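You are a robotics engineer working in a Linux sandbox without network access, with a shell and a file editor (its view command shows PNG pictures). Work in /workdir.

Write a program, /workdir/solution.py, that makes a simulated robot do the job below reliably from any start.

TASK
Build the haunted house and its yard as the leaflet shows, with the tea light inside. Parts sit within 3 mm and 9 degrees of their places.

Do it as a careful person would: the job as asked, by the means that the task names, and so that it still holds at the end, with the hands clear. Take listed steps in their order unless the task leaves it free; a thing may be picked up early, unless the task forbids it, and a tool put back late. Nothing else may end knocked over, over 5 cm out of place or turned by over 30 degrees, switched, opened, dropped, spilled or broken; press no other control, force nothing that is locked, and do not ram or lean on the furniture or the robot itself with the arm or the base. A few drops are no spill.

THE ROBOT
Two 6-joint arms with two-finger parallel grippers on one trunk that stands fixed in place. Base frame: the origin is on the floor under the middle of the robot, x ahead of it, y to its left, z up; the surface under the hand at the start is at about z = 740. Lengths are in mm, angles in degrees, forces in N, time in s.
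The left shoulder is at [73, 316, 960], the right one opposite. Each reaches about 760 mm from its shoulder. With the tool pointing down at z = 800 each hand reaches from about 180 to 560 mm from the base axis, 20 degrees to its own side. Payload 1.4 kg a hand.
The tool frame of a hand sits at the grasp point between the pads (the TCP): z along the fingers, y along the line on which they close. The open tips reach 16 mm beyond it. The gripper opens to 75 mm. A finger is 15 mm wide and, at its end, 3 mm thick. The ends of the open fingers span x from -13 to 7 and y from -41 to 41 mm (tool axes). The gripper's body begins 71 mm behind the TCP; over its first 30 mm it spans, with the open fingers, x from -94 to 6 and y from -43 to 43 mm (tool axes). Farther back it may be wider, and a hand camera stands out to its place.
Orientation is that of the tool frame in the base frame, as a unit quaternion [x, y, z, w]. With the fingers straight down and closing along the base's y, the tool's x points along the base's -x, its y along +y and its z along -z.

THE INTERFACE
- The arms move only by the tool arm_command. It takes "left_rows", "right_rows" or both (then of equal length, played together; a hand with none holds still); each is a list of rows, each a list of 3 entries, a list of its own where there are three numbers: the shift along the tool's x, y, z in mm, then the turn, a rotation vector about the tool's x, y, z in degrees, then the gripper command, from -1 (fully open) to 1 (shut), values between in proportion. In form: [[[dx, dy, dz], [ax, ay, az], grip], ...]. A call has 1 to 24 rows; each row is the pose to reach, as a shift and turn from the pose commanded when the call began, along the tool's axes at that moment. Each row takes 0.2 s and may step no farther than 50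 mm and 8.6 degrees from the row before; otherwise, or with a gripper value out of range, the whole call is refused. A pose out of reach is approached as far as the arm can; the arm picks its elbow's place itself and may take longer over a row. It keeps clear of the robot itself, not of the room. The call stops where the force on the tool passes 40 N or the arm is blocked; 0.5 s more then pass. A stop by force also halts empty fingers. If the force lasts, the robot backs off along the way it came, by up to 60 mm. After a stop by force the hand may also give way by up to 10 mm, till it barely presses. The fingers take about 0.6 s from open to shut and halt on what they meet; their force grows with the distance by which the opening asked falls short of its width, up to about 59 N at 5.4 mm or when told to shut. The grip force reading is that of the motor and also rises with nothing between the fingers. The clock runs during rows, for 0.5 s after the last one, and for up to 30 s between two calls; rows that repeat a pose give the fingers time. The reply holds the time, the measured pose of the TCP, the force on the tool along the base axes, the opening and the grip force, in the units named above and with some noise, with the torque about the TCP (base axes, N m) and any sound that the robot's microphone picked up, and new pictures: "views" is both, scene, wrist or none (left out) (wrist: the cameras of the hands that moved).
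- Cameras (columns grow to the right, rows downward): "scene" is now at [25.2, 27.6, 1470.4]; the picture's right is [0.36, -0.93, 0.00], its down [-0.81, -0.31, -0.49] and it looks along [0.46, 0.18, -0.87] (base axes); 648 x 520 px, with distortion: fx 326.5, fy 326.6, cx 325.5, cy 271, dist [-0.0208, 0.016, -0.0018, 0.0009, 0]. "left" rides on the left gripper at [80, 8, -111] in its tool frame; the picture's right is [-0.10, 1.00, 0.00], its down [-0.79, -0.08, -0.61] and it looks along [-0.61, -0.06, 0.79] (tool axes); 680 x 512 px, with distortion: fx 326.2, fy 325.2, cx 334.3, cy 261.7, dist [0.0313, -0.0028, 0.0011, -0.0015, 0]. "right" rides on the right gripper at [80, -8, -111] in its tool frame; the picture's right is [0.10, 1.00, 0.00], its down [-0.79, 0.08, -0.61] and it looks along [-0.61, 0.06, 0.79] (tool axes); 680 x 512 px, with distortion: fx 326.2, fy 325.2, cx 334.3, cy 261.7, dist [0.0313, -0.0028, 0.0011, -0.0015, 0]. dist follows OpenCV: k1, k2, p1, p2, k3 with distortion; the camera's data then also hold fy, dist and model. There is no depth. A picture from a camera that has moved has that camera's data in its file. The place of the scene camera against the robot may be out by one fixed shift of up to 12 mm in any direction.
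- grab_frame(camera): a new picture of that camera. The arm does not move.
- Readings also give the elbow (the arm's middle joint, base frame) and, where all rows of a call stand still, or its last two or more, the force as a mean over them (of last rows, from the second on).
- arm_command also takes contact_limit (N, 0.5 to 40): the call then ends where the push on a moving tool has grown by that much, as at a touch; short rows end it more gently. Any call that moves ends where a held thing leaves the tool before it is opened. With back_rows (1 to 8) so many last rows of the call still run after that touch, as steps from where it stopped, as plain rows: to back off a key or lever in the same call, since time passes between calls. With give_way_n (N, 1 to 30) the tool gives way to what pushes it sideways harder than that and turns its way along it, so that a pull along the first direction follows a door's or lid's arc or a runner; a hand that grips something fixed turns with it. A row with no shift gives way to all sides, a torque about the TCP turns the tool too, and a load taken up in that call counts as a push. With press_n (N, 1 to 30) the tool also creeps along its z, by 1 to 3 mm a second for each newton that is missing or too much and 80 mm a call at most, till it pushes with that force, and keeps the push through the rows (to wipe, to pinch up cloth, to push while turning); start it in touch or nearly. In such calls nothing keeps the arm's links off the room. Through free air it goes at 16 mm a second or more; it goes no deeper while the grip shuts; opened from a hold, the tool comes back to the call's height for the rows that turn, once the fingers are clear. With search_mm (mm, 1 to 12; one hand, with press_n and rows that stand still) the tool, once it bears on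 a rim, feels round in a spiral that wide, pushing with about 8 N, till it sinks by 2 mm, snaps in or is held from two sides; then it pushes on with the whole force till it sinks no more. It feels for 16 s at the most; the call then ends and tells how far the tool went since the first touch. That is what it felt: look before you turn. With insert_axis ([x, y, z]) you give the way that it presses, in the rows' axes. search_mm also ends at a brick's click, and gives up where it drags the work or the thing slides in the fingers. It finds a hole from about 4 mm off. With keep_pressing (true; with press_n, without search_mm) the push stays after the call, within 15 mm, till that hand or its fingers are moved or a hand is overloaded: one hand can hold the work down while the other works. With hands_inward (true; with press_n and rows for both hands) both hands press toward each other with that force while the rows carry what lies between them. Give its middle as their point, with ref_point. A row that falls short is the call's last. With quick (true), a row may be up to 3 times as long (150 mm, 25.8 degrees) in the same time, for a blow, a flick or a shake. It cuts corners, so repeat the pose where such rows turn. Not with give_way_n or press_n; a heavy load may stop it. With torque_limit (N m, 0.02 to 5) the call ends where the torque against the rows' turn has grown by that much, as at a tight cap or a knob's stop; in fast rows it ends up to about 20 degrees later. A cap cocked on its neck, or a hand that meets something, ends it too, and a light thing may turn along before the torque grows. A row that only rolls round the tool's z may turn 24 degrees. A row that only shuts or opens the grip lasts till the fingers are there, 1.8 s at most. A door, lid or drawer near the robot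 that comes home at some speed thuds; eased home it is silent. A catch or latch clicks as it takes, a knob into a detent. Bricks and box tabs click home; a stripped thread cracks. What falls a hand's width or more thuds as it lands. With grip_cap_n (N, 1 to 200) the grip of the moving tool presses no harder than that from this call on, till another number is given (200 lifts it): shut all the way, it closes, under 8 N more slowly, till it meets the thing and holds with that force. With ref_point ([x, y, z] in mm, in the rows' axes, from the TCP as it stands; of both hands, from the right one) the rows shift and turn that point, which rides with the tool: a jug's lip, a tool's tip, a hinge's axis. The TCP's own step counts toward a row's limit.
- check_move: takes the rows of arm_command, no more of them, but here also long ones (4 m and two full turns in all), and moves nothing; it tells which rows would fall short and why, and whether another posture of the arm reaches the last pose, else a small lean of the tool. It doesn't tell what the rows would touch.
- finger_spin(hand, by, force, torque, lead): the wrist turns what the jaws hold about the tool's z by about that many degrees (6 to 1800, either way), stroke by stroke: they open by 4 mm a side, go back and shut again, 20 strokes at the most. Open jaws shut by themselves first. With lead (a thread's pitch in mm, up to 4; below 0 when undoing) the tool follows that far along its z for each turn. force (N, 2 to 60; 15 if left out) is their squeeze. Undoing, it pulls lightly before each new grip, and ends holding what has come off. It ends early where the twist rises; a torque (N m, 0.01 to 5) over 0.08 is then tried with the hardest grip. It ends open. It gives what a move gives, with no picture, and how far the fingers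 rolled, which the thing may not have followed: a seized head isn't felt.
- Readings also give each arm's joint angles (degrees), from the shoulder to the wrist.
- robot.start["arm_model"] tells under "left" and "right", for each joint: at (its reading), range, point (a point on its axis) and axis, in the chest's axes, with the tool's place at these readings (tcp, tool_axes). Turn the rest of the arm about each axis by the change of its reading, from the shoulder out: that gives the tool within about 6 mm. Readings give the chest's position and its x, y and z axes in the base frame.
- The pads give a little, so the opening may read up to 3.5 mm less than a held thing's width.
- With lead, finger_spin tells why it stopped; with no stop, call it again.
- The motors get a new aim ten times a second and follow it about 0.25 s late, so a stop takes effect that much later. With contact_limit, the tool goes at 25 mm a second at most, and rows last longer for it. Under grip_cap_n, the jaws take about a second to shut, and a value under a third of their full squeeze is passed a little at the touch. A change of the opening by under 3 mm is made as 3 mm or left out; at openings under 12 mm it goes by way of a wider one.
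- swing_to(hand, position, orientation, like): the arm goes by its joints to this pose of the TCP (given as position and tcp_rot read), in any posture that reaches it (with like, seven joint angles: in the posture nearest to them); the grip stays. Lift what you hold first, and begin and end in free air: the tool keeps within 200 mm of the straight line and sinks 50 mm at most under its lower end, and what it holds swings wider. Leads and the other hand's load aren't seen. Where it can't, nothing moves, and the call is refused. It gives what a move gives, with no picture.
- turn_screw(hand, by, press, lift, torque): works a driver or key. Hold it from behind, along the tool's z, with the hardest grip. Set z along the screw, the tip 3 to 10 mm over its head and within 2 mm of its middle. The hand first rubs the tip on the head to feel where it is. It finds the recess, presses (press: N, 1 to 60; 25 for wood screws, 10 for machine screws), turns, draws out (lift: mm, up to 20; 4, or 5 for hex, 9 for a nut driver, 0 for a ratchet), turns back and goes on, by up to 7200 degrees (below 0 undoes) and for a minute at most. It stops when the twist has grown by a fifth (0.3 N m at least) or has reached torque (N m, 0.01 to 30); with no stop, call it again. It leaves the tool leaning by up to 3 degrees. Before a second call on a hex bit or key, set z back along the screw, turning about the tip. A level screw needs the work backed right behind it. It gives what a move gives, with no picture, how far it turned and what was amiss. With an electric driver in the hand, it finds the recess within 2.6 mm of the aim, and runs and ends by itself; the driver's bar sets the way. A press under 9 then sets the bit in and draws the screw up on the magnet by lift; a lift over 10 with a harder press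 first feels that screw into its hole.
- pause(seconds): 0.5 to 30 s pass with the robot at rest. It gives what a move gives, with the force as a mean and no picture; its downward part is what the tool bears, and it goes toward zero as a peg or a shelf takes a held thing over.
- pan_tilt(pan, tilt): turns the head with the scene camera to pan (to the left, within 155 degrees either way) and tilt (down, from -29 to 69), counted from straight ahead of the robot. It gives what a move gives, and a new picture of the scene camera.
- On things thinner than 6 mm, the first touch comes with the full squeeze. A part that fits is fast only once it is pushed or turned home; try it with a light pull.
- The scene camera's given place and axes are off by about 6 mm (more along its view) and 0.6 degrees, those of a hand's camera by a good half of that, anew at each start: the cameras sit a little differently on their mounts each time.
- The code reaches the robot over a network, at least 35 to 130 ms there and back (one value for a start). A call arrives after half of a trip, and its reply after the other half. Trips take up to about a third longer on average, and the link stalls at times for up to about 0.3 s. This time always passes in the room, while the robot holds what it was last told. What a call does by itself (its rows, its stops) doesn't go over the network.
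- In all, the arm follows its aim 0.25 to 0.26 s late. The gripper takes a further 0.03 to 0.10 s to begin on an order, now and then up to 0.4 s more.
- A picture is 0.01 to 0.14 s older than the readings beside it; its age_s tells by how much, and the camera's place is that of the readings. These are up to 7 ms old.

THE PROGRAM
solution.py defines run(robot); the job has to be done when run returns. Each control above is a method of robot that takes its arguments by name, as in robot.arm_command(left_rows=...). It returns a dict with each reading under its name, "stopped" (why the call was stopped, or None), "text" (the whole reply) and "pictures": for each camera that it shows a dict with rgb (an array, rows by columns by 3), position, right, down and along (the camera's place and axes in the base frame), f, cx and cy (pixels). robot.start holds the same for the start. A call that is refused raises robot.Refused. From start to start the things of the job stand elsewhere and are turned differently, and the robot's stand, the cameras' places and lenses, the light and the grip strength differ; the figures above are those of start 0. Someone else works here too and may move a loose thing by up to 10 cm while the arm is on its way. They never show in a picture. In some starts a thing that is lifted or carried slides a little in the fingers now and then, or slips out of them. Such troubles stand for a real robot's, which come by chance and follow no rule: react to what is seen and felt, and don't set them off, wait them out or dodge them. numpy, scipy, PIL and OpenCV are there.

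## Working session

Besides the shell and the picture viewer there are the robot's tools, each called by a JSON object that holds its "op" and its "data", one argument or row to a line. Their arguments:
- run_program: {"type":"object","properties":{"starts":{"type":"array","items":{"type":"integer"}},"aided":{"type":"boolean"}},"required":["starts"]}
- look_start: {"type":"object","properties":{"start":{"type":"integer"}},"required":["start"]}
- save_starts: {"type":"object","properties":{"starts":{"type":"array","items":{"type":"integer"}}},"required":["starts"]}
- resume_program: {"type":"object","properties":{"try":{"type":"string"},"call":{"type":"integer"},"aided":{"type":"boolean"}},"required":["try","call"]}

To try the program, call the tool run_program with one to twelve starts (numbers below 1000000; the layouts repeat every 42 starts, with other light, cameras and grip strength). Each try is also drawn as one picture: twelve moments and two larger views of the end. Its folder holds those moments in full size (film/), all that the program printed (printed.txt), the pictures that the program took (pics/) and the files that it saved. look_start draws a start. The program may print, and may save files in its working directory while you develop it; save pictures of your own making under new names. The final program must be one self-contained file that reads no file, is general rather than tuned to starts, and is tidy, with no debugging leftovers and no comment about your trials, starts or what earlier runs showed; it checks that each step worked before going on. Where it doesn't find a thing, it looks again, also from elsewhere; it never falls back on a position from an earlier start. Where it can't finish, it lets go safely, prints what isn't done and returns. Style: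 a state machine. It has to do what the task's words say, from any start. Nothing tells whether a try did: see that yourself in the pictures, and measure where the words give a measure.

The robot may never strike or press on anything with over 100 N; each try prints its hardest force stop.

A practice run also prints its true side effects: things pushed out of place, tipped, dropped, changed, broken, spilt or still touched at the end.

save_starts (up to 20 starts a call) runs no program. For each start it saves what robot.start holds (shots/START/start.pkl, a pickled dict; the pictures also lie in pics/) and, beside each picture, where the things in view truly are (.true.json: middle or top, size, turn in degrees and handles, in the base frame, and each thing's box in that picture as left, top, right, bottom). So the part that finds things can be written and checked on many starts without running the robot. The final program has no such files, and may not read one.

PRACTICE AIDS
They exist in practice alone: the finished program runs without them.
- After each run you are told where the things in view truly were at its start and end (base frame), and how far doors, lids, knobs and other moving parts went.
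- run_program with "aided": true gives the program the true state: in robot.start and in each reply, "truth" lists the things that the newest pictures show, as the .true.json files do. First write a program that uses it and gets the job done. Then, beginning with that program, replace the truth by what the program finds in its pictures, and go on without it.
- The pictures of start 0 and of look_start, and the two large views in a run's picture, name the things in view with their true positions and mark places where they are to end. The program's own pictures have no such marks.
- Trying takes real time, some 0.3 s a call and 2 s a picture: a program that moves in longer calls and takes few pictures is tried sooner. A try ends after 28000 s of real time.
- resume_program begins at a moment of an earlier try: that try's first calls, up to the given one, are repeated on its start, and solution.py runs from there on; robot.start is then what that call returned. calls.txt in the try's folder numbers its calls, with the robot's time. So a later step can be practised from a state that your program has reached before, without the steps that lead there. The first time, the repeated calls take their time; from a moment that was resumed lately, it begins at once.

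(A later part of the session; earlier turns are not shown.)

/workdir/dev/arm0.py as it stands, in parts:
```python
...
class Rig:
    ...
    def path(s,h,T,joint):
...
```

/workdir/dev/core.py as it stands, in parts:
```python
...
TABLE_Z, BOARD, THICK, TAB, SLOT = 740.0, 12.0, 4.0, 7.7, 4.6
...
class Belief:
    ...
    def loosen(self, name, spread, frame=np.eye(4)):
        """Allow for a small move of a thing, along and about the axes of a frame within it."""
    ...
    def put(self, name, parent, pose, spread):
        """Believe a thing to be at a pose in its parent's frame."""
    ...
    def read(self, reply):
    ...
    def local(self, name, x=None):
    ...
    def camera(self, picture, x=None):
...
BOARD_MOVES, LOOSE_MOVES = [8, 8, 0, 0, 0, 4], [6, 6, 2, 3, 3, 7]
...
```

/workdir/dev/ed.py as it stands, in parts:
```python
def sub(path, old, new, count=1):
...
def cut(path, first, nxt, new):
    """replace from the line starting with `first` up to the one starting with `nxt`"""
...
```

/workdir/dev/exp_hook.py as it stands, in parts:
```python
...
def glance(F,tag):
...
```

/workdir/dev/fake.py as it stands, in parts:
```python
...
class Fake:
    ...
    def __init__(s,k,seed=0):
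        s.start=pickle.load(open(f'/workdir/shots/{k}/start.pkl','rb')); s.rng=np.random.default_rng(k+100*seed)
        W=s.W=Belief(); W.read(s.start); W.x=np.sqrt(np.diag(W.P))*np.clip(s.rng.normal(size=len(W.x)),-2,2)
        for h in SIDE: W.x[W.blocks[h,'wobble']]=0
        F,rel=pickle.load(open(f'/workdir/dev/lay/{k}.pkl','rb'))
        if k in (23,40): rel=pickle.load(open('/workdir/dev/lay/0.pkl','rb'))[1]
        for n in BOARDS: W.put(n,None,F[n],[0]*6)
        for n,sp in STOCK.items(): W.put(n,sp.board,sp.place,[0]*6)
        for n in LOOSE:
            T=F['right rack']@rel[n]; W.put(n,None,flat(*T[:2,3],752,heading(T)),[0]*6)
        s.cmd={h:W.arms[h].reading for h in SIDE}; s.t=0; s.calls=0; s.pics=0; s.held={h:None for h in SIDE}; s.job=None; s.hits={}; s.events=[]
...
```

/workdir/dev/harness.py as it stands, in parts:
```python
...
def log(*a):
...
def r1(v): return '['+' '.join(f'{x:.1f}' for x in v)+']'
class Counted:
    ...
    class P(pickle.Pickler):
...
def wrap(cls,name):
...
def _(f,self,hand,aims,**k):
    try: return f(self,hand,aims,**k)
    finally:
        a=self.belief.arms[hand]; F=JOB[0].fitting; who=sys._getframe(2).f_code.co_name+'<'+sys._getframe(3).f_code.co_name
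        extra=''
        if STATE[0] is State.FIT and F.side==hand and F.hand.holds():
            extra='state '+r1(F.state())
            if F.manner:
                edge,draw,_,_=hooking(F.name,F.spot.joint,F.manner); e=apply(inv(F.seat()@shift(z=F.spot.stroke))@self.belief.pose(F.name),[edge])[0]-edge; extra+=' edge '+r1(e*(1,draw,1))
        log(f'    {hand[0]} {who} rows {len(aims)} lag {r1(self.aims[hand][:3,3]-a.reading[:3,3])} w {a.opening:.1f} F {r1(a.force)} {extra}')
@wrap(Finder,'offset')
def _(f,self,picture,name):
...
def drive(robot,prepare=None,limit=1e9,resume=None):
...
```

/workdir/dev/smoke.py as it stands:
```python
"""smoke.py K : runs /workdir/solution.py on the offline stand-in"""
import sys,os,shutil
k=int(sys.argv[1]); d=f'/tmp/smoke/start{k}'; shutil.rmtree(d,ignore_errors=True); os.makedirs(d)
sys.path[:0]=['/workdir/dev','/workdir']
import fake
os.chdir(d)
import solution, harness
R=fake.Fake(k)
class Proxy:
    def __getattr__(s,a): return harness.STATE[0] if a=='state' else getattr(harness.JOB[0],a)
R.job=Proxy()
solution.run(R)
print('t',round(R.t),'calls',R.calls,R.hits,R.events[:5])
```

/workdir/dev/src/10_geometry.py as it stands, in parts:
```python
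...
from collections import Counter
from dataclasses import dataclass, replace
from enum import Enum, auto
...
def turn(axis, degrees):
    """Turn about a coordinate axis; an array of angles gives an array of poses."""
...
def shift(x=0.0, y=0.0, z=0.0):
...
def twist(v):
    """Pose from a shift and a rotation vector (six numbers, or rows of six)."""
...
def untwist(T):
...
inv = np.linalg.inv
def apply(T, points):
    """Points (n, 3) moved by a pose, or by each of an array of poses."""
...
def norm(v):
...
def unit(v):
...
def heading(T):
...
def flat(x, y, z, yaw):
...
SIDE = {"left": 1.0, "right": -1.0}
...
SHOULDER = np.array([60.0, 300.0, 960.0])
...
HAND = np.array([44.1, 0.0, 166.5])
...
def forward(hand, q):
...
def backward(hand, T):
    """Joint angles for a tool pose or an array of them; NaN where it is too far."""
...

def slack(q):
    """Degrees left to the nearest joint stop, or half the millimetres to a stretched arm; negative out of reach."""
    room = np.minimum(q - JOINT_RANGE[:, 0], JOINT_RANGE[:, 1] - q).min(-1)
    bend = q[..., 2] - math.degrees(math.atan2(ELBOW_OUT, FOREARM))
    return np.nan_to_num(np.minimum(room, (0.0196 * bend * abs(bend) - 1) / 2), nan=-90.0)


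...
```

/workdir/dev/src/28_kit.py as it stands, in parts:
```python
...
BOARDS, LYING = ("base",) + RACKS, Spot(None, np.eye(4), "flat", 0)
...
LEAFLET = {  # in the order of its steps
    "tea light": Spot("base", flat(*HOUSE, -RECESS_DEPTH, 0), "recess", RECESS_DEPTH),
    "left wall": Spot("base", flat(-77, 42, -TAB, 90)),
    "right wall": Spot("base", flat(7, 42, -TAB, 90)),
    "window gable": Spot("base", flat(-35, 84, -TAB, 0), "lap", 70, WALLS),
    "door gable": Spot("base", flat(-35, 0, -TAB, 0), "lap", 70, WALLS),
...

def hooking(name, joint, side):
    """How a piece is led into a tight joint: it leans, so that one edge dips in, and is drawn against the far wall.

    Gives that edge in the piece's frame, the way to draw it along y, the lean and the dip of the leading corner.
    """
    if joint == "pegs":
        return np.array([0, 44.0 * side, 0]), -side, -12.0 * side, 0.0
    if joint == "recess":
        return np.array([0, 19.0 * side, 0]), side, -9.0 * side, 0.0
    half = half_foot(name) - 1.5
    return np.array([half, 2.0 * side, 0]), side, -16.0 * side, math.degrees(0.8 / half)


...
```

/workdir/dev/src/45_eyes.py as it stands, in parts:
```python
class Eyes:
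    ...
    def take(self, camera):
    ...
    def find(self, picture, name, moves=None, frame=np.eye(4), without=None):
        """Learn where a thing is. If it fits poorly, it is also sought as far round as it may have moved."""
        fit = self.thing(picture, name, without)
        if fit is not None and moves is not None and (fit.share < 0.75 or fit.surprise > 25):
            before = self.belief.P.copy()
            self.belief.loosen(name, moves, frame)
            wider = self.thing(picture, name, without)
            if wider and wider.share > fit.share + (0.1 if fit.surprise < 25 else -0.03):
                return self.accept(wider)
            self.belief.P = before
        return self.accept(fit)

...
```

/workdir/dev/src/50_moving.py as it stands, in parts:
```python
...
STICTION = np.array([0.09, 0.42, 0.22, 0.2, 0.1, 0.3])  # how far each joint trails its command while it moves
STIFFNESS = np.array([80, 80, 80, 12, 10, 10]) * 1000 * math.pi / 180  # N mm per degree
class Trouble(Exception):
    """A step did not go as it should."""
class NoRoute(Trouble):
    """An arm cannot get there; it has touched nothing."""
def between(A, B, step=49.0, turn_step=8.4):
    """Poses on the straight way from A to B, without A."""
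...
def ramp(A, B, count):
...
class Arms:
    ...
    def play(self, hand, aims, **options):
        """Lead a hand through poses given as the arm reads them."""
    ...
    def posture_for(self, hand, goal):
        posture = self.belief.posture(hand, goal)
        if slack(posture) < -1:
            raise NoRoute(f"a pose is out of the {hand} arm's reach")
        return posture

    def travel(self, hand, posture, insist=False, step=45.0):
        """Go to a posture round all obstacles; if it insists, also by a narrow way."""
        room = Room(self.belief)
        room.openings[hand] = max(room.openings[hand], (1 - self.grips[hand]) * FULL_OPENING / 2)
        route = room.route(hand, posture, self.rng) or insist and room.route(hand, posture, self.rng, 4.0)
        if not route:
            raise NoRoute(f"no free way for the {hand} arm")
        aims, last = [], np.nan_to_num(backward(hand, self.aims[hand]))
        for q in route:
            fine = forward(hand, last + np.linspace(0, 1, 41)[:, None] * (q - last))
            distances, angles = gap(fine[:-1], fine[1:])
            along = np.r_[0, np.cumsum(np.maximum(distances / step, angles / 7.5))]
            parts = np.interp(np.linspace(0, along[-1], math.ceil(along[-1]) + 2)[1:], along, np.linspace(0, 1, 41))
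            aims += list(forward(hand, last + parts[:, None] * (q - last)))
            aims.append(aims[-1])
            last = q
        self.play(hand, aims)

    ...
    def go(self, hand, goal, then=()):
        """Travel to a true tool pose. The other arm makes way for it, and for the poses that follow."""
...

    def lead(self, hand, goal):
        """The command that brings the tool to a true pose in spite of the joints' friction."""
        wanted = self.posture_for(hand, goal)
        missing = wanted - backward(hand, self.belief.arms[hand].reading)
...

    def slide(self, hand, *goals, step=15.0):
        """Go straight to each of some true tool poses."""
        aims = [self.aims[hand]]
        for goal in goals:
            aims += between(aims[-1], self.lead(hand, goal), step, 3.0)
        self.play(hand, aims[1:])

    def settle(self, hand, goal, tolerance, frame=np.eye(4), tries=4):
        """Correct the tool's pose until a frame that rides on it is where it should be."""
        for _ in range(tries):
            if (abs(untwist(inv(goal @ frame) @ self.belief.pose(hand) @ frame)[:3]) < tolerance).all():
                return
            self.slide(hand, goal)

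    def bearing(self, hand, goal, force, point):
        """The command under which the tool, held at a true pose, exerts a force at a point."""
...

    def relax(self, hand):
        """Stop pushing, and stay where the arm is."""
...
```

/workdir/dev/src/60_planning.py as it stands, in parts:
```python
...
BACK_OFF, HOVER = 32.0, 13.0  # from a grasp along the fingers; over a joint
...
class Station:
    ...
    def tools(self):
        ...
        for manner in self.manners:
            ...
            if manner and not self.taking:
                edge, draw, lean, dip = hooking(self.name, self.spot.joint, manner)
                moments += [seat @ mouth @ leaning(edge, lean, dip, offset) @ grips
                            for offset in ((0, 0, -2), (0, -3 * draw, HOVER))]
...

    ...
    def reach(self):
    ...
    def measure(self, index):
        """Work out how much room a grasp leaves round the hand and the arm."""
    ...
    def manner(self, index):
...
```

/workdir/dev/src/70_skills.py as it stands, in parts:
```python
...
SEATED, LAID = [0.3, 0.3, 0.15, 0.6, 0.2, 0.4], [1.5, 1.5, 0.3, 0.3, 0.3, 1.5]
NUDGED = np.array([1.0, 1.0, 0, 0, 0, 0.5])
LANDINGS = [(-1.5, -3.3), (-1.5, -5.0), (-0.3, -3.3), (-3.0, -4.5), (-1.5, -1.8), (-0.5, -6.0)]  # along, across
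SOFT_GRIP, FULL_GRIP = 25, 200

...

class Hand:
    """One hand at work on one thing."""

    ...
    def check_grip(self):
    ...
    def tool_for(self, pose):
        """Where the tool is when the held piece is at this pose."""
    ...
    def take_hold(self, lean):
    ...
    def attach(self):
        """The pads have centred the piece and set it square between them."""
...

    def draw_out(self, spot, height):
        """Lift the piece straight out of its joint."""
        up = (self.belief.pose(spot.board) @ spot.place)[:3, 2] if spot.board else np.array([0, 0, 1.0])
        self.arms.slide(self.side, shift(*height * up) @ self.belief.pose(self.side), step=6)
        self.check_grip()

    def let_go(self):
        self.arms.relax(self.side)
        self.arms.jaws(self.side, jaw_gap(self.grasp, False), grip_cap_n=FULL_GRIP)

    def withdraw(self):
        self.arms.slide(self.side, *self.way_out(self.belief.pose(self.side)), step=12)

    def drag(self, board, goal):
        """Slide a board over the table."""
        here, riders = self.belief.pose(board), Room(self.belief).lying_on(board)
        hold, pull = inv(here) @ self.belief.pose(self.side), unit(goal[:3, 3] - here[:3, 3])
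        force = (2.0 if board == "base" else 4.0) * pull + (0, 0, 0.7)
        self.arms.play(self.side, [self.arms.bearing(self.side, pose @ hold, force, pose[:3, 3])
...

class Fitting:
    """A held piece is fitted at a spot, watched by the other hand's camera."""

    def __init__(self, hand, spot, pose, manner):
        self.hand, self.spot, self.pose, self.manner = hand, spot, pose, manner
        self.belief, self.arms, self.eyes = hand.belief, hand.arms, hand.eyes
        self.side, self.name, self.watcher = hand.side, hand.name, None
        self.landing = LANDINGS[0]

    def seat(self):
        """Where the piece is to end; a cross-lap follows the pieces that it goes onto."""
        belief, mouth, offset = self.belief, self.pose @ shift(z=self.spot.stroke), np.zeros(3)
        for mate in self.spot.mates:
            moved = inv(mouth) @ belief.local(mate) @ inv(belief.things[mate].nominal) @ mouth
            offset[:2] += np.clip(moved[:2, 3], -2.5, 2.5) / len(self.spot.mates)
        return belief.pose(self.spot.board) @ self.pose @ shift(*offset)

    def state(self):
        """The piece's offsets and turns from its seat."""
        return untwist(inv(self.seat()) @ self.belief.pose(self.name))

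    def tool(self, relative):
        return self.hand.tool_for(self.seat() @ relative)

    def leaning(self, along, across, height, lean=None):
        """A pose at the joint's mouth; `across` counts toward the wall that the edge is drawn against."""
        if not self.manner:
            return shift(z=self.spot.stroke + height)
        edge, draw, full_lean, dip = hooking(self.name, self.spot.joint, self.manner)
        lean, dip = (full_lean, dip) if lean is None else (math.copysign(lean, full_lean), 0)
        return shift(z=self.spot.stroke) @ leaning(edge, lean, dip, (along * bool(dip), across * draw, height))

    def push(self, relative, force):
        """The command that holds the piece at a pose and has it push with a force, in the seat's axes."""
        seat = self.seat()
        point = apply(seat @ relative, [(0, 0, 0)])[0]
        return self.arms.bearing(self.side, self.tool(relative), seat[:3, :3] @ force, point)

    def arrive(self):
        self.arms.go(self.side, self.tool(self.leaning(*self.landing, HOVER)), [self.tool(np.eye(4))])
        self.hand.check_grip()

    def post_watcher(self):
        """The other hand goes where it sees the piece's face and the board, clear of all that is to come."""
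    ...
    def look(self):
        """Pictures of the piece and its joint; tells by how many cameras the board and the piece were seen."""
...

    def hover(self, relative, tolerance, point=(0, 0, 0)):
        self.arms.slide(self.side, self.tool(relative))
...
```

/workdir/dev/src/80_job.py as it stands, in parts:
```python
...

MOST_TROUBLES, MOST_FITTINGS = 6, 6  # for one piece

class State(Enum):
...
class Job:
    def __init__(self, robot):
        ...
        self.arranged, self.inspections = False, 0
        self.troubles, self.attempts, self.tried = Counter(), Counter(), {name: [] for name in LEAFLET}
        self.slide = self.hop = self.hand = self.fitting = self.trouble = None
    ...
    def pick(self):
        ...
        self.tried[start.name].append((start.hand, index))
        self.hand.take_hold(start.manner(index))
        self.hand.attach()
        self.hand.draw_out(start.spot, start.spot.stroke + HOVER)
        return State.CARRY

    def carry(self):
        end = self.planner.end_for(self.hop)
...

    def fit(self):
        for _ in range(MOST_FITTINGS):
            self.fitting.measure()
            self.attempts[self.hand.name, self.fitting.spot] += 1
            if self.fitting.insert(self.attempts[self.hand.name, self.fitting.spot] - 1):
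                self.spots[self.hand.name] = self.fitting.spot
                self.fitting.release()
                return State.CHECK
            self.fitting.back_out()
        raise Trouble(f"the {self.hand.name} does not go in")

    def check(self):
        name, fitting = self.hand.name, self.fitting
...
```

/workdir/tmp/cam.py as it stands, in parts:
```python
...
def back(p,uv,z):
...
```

```bash
cd /workdir/dev; cp -r src src_bak_020; cat > /tmp/e1.py <<'EOF'
import sys; sys.path.insert(0,'/workdir/dev')
from ed import *
p='/workdir/dev/src/28_kit.py'
s=open(p).read(); i=s.index('def hooking(')
s=s[:i]+'''def hooking(joint, side):
    """How a piece is led into a tight joint: it leans, so that one edge dips in, and is drawn against the far wall.

    Gives that edge in the piece's frame, the way to draw it along y, and the lean.
    """
    edge, draw, lean = {"slot": (2.0, 1, 16.0), "recess": (19.0, 1, 9.0), "pegs": (44.0, -1, 12.0)}[joint]
    return np.array([0, edge * side, 0]), draw * side, -lean * side


def leaning(edge, lean, offset):
    """A piece's pose, relative to its upright pose at the joint's mouth, when it leans about an edge."""
    return shift(*(edge + offset)) @ turn(0, lean) @ shift(*-edge)
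'''
open(p,'w').write(s)
p='/workdir/dev/src/60_planning.py'
sub(p,'edge, draw, lean, dip = hooking(self.name, self.spot.joint, manner)','edge, draw, lean = hooking(self.spot.joint, manner)')
sub(p,'leaning(edge, lean, dip, offset) @ grips','leaning(edge, lean, offset) @ grips')

p='/workdir/dev/src/50_moving.py'
cut(p,'    def lead(self, hand, goal):','    def settle(','''    def slide(self, hand, *goals, step=15.0):
        """Go straight to each of some true tool poses; the joints are led by as much as friction holds them back."""
        aims, last = [], posture_of(hand, self.belief.arms[hand].reading)
        for goal in goals:
            wanted = self.posture_for(hand, goal)
            start, end = forward(hand, np.array([last, wanted]) + STICTION * np.clip((wanted - last) / 0.08, -1, 1))
            aims += [start] + between(start, end, step, 3.0)
            last = wanted
        self.play(hand, aims)

''')
cut(p,'    def bearing(self, hand, goal, force, point):','    def relax(','''    def bearing(self, hand, goal, force, point, command=None):
        """The command under which the tool, held at a true pose, exerts a force at a point: alone, or on top of a command."""
        wanted = self.posture_for(hand, goal)
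        moved = apply(forward(hand, wanted + np.vstack([np.zeros(6), 0.01 * np.eye(6)])), apply(inv(goal), [point]))[:, 0]
        torques = (moved[1:] - moved[0]) @ force / math.radians(0.01)
        return forward(hand, (wanted if command is None else posture_of(hand, command)) + torques / STIFFNESS)

''')
sub(p,'aims, last = [], np.nan_to_num(backward(hand, self.aims[hand]))','aims, last = [], posture_of(hand, self.aims[hand])')
sub(p,'''        posture = self.belief.posture(hand, goal)
        if slack(posture) < -1:
            raise NoRoute(f"a pose is out of the {hand} arm's reach")
        return posture
''','''        """The posture for a true tool pose, or for one a little short of it."""
        for short in (0, 2, 4):
            posture = self.belief.posture(hand, drawn_in(hand, goal, short))
            if slack(posture) > -1:
                return posture
        raise NoRoute(f"a pose is out of the {hand} arm's reach")
''')
p='/workdir/dev/src/10_geometry.py'
sub(p,'def slack(q):','''def drawn_in(hand, T, distance):
    """A tool pose, shifted toward the shoulder."""
    return shift(*distance * unit(SHOULDER * (1, SIDE[hand], 1) - apply(T, [-HAND])[0])) @ T


def posture_of(hand, T):
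    """Joint angles for a pose that the arm has taken, even at its very limit."""
    return next(q for q in (backward(hand, drawn_in(hand, T, short)) for short in range(0, 200, 2)) if not np.isnan(q).any())


def slack(q):''')

p='/workdir/dev/src/45_eyes.py'
sub(p,'''            if wider and wider.share > fit.share + (0.1 if fit.surprise < 25 else -0.03):
''','''            sure = wider and (name in BOARDS or wider.share > 0.68 and wider.amount > 25)
            if sure and wider.share > fit.share + (0.1 if fit.surprise < 25 else -0.03):
''')

p='/workdir/dev/src/70_skills.py'
cut(p,'LANDINGS = [','SOFT_GRIP, FULL_GRIP','''FLEX, PAD_GIVE = [0.1, 0.15, 0.2, 0.6, 0.6, 0.5], [0.5, 0.3, 0.5, 1.0, 0.7, 0.7]  # under a push, unseen by the motors
LANDING = np.array([0, -2.2])  # where a leading edge is set down: along its joint, and across it toward the far wall
''')
cut(p,'    def draw_out(self, spot, height):','    def let_go(','''    def draw_out(self, spot, height):
        """Lift the piece straight out of its joint, rocking it if it binds. Tells whether it came; else it is put back."""
        start, piece = self.belief.pose(self.side), self.belief.pose(self.name)
        up = (self.belief.pose(spot.board) @ spot.place)[:3, 2] if spot.board else np.array([0, 0, 1.0])
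        for sideways in (0, 0.8, 1.5):
            if sideways:
                self.arms.play(self.side, [self.arms.bearing(
                    self.side, shift(*part * spot.stroke * up) @ start, piece[:3, :3] @ rubbing(2 * part, sideways) + 1.5 * up,
                    piece[:3, 3]) for part in np.linspace(0, 1, 24)])
            self.arms.slide(self.side, shift(*height * up) @ start, step=6)
            self.check_grip()
            self.shortfall = height - (self.belief.pose(self.side) - start)[:3, 3] @ up
            if spot.joint == "flat" or self.shortfall < 4.5:
                return True
            self.arms.slide(self.side, start, step=6)
        return False

''')
sub(p,'class Hand:\n','''def rubbing(phase, force):
    """A sideways force that goes round a figure of eight once while the phase goes from 0 to 1."""
    return force * np.array([0.6 * math.sin(4 * math.pi * phase), math.sin(2 * math.pi * phase), 0])


class Hand:
''')
sub(p,'''    def drag(self, board, goal):''','''    def leave(self, spot, pose):
        """Let go of the piece, which sits at a spot, and draw the hand back."""
        self.let_go()
        if spot.joint == "flat":
            pose = inv(self.belief.pose(spot.board)) @ self.belief.pose(self.name)
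            self.belief.put(self.name, spot.board, flat(*pose[:2, 3], 0, heading(pose)), LAID)
        else:
            self.belief.put(self.name, spot.board, pose, SEATED)
        self.withdraw()

    def drag(self, board, goal):''')
s=open(p).read(); i=s.index('class Fitting:')
s=s[:i]+'''class Fitting:
    """A held piece is fitted at a spot, watched by the other hand's camera."""

    def __init__(self, hand, spot, pose, manner):
        self.hand, self.spot, self.pose, self.manner = hand, spot, pose, manner
        self.belief, self.arms, self.eyes = hand.belief, hand.arms, hand.eyes
        self.side, self.name, self.watcher = hand.side, hand.name, None
        self.edge, self.draw, self.lean = hooking(spot.joint, manner) if manner else (np.zeros(3), 1, 0.0)
        self.aim = LANDING * bool(manner)

    def seat(self):
        """Where the piece is to end; a cross-lap follows the pieces that it goes onto."""
        belief, mouth, offset = self.belief, self.pose @ shift(z=self.spot.stroke), np.zeros(3)
        for mate in self.spot.mates:
            moved = inv(mouth) @ belief.local(mate) @ inv(belief.things[mate].nominal) @ mouth
            offset[:2] += np.clip(moved[:2, 3], -2.5, 2.5) / len(self.spot.mates)
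        return belief.pose(self.spot.board) @ self.pose @ shift(*offset)

    def state(self):
        """The piece's offsets and turns from its seat."""
        return untwist(inv(self.seat()) @ self.belief.pose(self.name))

    def tool(self, relative):
        return self.hand.tool_for(self.seat() @ relative)

    def leaning(self, along, across, height, lean=90.0):
        """The piece's pose with its leading edge so far from the joint's mouth."""
        return shift(z=self.spot.stroke) @ leaning(self.edge, np.clip(self.lean, -lean, lean), (along, across * self.draw, height))

    def leading(self, state):
        """How far the leading edge is from the joint's mouth."""
        return (apply(twist(state), [self.edge])[0] - self.edge - (0, 0, self.spot.stroke)) * (1, self.draw, 1)

    def push(self, relative, press, sideways=(0, 0, 0), point=(0, 0, 0), command=None):
        """The command that holds the piece at a pose and has it push; on a slope, it presses more downward than inward."""
        seat = self.seat()
        force = seat[:3, :3] @ sideways - press * unit(seat[:3, 2] + (0, 0, 1))
        return self.arms.bearing(self.side, self.tool(relative), force, apply(seat @ relative, [point])[0], command)

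    def arrive(self):
        self.arms.go(self.side, self.tool(self.leaning(*self.aim, HOVER)), [self.tool(np.eye(4))])
        self.hand.check_grip()

'''+s[s.index('    def post_watcher(self):'):s.index('    def hover(self, relative')]+'''    def glance(self):
        """The state as the cameras show it while the piece is pressed, and arm and pads have given a little."""
        belief, board = self.belief, self.spot.board
        pictures = [self.eyes.take(camera) for camera in (self.watcher, self.side) if camera]
        belief.loosen(board, 0.7 * NUDGED)
        for picture in pictures[:-1]:
            self.eyes.find(picture, board, BOARD_MOVES)
        unstrained = belief.x.copy(), belief.P.copy()
        belief.loosen((self.side, "wobble"), FLEX)
        belief.loosen(self.name, PAD_GIVE, self.hand.grasp.pose)
        self.eyes.find(pictures[-1], board)
        for picture in pictures:
            self.eyes.find(picture, self.name)
        state = self.state()
        belief.x, belief.P = unstrained
        return state

    def hover(self, relative, tolerance):
        self.arms.slide(self.side, self.tool(relative))
        self.arms.settle(self.side, self.tool(relative), tolerance, self.belief.local(self.name) @ shift(*self.edge), 3)

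    def follow(self, *legs):
        """Go through commands, each reached in its number of rows. They may lie beyond the arm's reach."""
        aims = [self.arms.aims[self.side]]
        for aim, rows in legs:
            aims += ramp(aims[-1], aim, rows)
        with suppress(NoRoute):
            self.arms.play(self.side, aims[1:])
        self.hand.check_grip()

    def wiggle(self, relative, press, sideways):
        """Press, and rub round."""
        self.follow(*((self.push(relative @ turn(2, 0.9 * math.cos(6 * math.pi * phase)), press, rubbing(phase, sideways)), 1)
                      for phase in np.linspace(0, 1, 13)))

    def land(self):
        """Set the leading edge down in the joint's mouth. Where it is seen to have missed, lift it and aim off."""
        for _ in range(4):
            self.hover(self.leaning(*self.aim, 3.5), (1.3, 1.3, 2.0))
            self.arms.slide(self.side, self.tool(self.leaning(*self.aim, -3)), step=2.5)
            along, across, height = self.leading(self.glance())
            if abs(along) < 1.35 and -4 < across < -0.3 and height < 1.2 or height < -0.8 and abs(along) < 2.5 and across < 1:
                return True
            self.aim = np.clip(self.aim - 0.7 * ((along, across) - LANDING), LANDING - 4, LANDING + 4)
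        return False

    def hook(self):
        """Draw the leading edge against the joint's far wall, and right the piece there; tells whether it has sunk in."""
        pull, landed = np.array([0, 1.3 * self.draw, 0]), self.leading(self.state())[2]
        drawn = self.push(self.leaning(*self.aim, 0), 0, pull, self.edge, self.arms.aims[self.side])
        self.follow((drawn, 4), (drawn, 1), (self.push(self.leaning(0, 0.3, -2), 2.2, pull, self.edge), 2),
                    (self.push(self.leaning(0, 0.3, -4, 3.0), 2.7, pull / 2, self.edge), 6))
        for sideways in (1.2, 0):
            if self.leading(self.state())[2] < min(landed - 2.2, -3) or self.leading(self.glance())[2] < -2.5:
                return True
            if sideways:
                self.wiggle(self.leaning(0, 0, -3, 2.0), 2.7, sideways)
        return False

    def lower(self):
        """Lower the piece in short steps; where it is held up, centre it anew, and then rub it in."""
        stroke, stalls = self.spot.stroke, 0
        self.hover(shift(z=stroke + 4), (0.9, 0.7, 2.5))
        while self.state()[2] > 1.5:
            wanted = max(self.state()[2] - 9, -2.0)
            self.arms.slide(self.side, self.tool(shift(z=wanted)), step=5)
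            self.hand.check_grip()
            height = self.state()[2]
            if height < max(wanted + 3.5, 1.5):
                continue
            stalls += 1
            if stalls > 5:
                return False
            if height < stroke - 4 and (height < TAB + 1.5 or stalls > 2):
                self.wiggle(shift(z=height), self.press, 0.3 * self.press + 0.35 * stalls)
            else:
                self.hover(shift(z=height + 3), 9.0)
                self.belief.loosen(self.spot.board, NUDGED)
                self.look()
                self.hover(shift(z=height + 3), (0.6, 0.6, 2.5))
        return True

    @property
    def press(self):
        return 1.5 if self.name == "bat" else 2.8

    def press_home(self):
        """Press the piece down, upright, till it is seen to be home."""
        highest, widest = {"recess": (4.0, 4.0), "flat": (3.0, 8.0)}.get(self.spot.joint, (1.6, 3.0))
        if self.manner or self.spot.joint == "flat":
            self.follow((self.push(np.eye(4), self.press), 4))
        for sideways in (0.4, 0.6, 0):
            seen = self.glance()
            if seen[2] < highest or not sideways:
                return seen[2] < highest and norm(seen[:2]) < widest
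            self.wiggle(np.eye(4), self.press, sideways * self.press)

    def insert(self):
        """Tells whether the piece went home."""
        if self.spot.joint == "flat":
            self.arms.slide(self.side, self.tool(np.eye(4)), step=5)
        elif not (self.land() and self.hook() if self.manner else self.lower()):
            return False
        return self.press_home()

    def back_out(self):
        """Take the piece off its joint, upright and centred so that it does not bind; tells whether it came."""
        height = self.state()[2]
        if height < self.spot.stroke - 2.5:
            self.arms.slide(self.side, self.tool(shift(z=height)))
        if not self.hand.draw_out(self.spot, max(self.spot.stroke + 12 - self.state()[2], 4)):
            return False
        self.arms.slide(self.side, self.tool(self.leaning(*self.aim, HOVER)))
        return True
'''
open(p,'w').write(s)

p='/workdir/dev/src/80_job.py'
sub(p,'''        self.hand.attach()
        self.hand.draw_out(start.spot, start.spot.stroke + HOVER)
''','''        self.hand.attach()
        if not self.hand.draw_out(start.spot, start.spot.stroke + HOVER):
            self.hand.leave(start.spot, place)
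            raise Trouble(f"the {start.name} binds")
''')
sub(p,'''        self.hand.take_hold(start.manner(index))
''','''        self.hand.take_hold(start.manner(index))
        place = self.belief.things[start.name].nominal
''')
cut(p,'    def fit(self):','    def check(','''    def fit(self):
        fitting = self.fitting
        for _ in range(MOST_FITTINGS):
            fitting.measure()
            if fitting.insert() or not fitting.back_out():
                self.spots[fitting.name] = fitting.spot
                self.hand.leave(fitting.spot, fitting.pose)
                return State.CHECK
        raise Trouble(f"the {fitting.name} does not go in")

''')
sub(p,'self.troubles, self.attempts, self.tried = Counter(), Counter(), {name: [] for name in LEAFLET}','self.troubles, self.tried = Counter(), {name: [] for name in LEAFLET}')
sub(p,'MOST_TROUBLES, MOST_FITTINGS = 6, 6','MOST_TROUBLES, MOST_FITTINGS = 6, 4')
sub('/workdir/dev/src/10_geometry.py','from dataclasses import','from contextlib import suppress\nfrom dataclasses import')

p='/workdir/dev/harness.py'
sub(p,'''            if F.manner:
                edge,draw,_,_=hooking(F.name,F.spot.joint,F.manner); e=apply(inv(F.seat()@shift(z=F.spot.stroke))@self.belief.pose(F.name),[edge])[0]-edge; extra+=' edge '+r1(e*(1,draw,1))
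''','''            if F.manner: extra+=' edge '+r1(F.leading(F.state()))
''')
sub(p,"@wrap(Finder,'offset')","""@wrap(Fitting,'glance')
def _(f,self):
    s=f(self); who=sys._getframe(2).f_code.co_name
    log(f'  GLANCE {who} {self.name} aim {r1(self.aim)} read {r1(self.leading(self.state()))} seen {r1(self.leading(s))} state {r1(s)}'); return s
@wrap(Fitting,'insert')
def _(f,self):
    t=NOW[0]; r=f(self); log(f'  INSERT {self.name} {self.side} {self.spot.joint} manner {self.manner} {"OK" if r else "FAIL"} {NOW[0]-t:.0f}s'); return r
@wrap(Hand,'draw_out')
def _(f,self,*a):
    r=f(self,*a); log(f'    drawn {self.name} {r} shortfall {self.shortfall:.1f}'); return r
@wrap(Finder,'offset')""")
EOF
python3 /tmp/e1.py && ./build.sh && head -30 src/10_geometry.py; sed -n 80,140p fake.py
cat > /workdir/solution.py <<'EOF'
import sys; sys.path.insert(0,'/workdir/dev')
from harness import *
def run(robot):
    def prepare(J):
        J.todo=J.todo[:9]
    drive(robot, prepare, 620)
EOF
python3 smoke.py 0; grep -c . /tmp/smoke/start0/log.txt; grep -E 'INSERT|PRINT|Trace|Error' /tmp/smoke/start0/log.txt | head -30
```

```text
import copy
import itertools
import math
from collections import Counter
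from contextlib import suppress
from dataclasses import dataclass, replace
from enum import Enum, auto
from functools import cached_property, lru_cache

import cv2
import numpy as np
from scipy.sparse.csgraph import dijkstra
from scipy.spatial import ConvexHull
from scipy.spatial.transform import Rotation

# --------------------------------------------------------------------------
# Poses (4 x 4 matrices; mm and degrees)
# --------------------------------------------------------------------------


def turn(axis, degrees):
    """Turn about a coordinate axis; an array of angles gives an array of poses."""
    angle = np.radians(degrees)
    i, j = (axis + 1) % 3, (axis + 2) % 3
    T = np.zeros(np.shape(angle) + (4, 4))
    T[..., axis, axis] = T[..., 3, 3] = 1
    T[..., i, i] = T[..., j, j] = np.cos(angle)
    T[..., j, i] = np.sin(angle)
    T[..., i, j] = -T[..., j, i]
    return T
    try: return _thing(self,picture,name,*a,**k)
    finally: self.flabel=None
def true_in_camera(W,picture,name,T):
    best=None
    if name is None: return inv(W.mount(picture.camera))
    cands=[inv(W.camera(picture))@W.pose(n) for n in (ROOFS if name in ROOFS else [name])]
    best=min(cands,key=lambda C:gap(C,T)[0])
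    if name=='tea light':
        best=best@turn(2,heading(inv(best)@T))
    return best
def match(self,picture,edges,relation,least_share,floor=None):
    T,H,prior=self.belief.predict(relation); R=getattr(self.robot,'_r',self.robot); R.t+=0.15
    if len(edges)<12 or edges.in_picture(picture,T)[2].sum()<8: return None
    d=untwist(inv(T)@true_in_camera(R.W,picture,getattr(self,'flabel',None),T))
    _,nn,w=edges.in_picture(picture,T); J=np.einsum('ni,nia->na',nn,pixel_jacobian(picture,edges,T)); info=(J.T*w*0.7/(0.35+w.sum()/300))@J
    if floor is not None: info=info@inv(np.eye(6)+np.diag(np.square(floor))@info)
    cov=inv(info+inv(prior)); est=cov@info@d; su=est@inv(prior)@est; px=np.sqrt(((J@(d-est))**2).mean())
    ok=su<60 and px<1.5
    return Fit(T@twist(est),cov,0.9 if ok else 0.3,w.sum(),su,ok,(relation,H,prior))
def likely(self,picture,name,area,level,yaws,count,apart):
    R=getattr(self.robot,'_r',self.robot); W=R.W; R.t+=1
    P=[self.belief.camera(picture)@inv(W.camera(picture))@W.pose(n) for n in (ROOFS if name in ROOFS else [name])]
    return [flat(*T[:2,3],level,heading(T)) for T in P]
def travel(self,*a,**k):
    self.fine=False
    try: return _travel(self,*a,**k)
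    finally: self.fine=True
Eyes.thing,Eyes.match,Eyes.likely_poses,Arms.travel=thing,match,likely,travel
def simulate(k,seed=0,verbose=False):
    R=Fake(k,seed); J=R.job=Job(R); state=State.SURVEY; t0=time.process_time(); notes=[]; cpu=Counter()
    while state is not State.END:
        J.state=state; t=time.process_time(); new=J.step(state); cpu[state.name]+=time.process_time()-t
        if state is State.PICK and new is State.CARRY and J.hop.end.spot is not LEAFLET[J.hop.end.name]: notes.append('stop:'+J.hop.end.name)
        if state is State.PICK and new is State.CARRY and J.hop.cost>9: notes.append(f'{J.hop.end.name}:{J.hop.cost:.0f}')
        if verbose and state.name in ('PLAN','ARRANGE','SURVEY','FINISH'): print(f'{R.t:6.0f} {time.process_time()-t0:5.0f} {state.name} {J.current()}',(J.hop.start.hand,round(float(J.hop.cost),1),int(J.hop.index)) if state is State.PLAN and J.hop else '',flush=True)
        state=new
    F=pickle.load(open(f'lay/{k}.pkl','rb'))[0]
    moved={n:untwist(inv(F[n])@R.W.pose(n))[[0,1,5]].round().astype(int).tolist() for n in BOARDS if gap(F[n],R.W.pose(n))[0]>3}
    print(f'== {k}: t {R.t:.0f} cpu {time.process_time()-t0:.0f} calls {R.calls} pics {R.pics} moved {moved} {notes} hits {R.hits} {dict(Counter(R.events))}',{a:round(b) for a,b in cpu.items() if b>3} if verbose else '',flush=True)
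    return R,J
if __name__=='__main__':
    for a in sys.argv[1:]:
        if a!='-v': simulate(int(a),verbose='-v' in sys.argv)
412 The haunted house and its yard are built.
t 412 calls 256 {'ARRANGE tea light l fine base': -5.9, 'FIT right roof board r fine right roof board': -1.2} []
821
  94.9 #55   INSERT tea light left recess manner -1 OK 9s
 131.2 #78   INSERT left wall left slot manner 1 OK 9s
 169.1 #101   INSERT right wall left slot manner 1 OK 9s
 211.7 #130   INSERT window gable left lap manner 0 OK 13s
 264.3 #163   INSERT door gable left lap manner 0 OK 16s
 296.1 #184   INSERT ridge left lap manner 0 OK 6s
 334.4 #207   INSERT left roof board left pegs manner 1 OK 10s
 368.7 #229   INSERT right roof board right pegs manner -1 OK 9s
 398.6 #250   INSERT bat left lap manner 0 OK 6s
 411.7 #256 PRINT The haunted house and its yard are built.
```

```bash
cd /workdir/dev; sed -i 's/J.todo=J.todo\[:9\]/J.todo=J.todo[:3]/; s/prepare, 620/prepare, 230/' /workdir/solution.py; python3 smoke.py 7
```

```text
181 The haunted house and its yard are built.
t 181 calls 99 {'FIT tea light r fine base': -3.0} []
```

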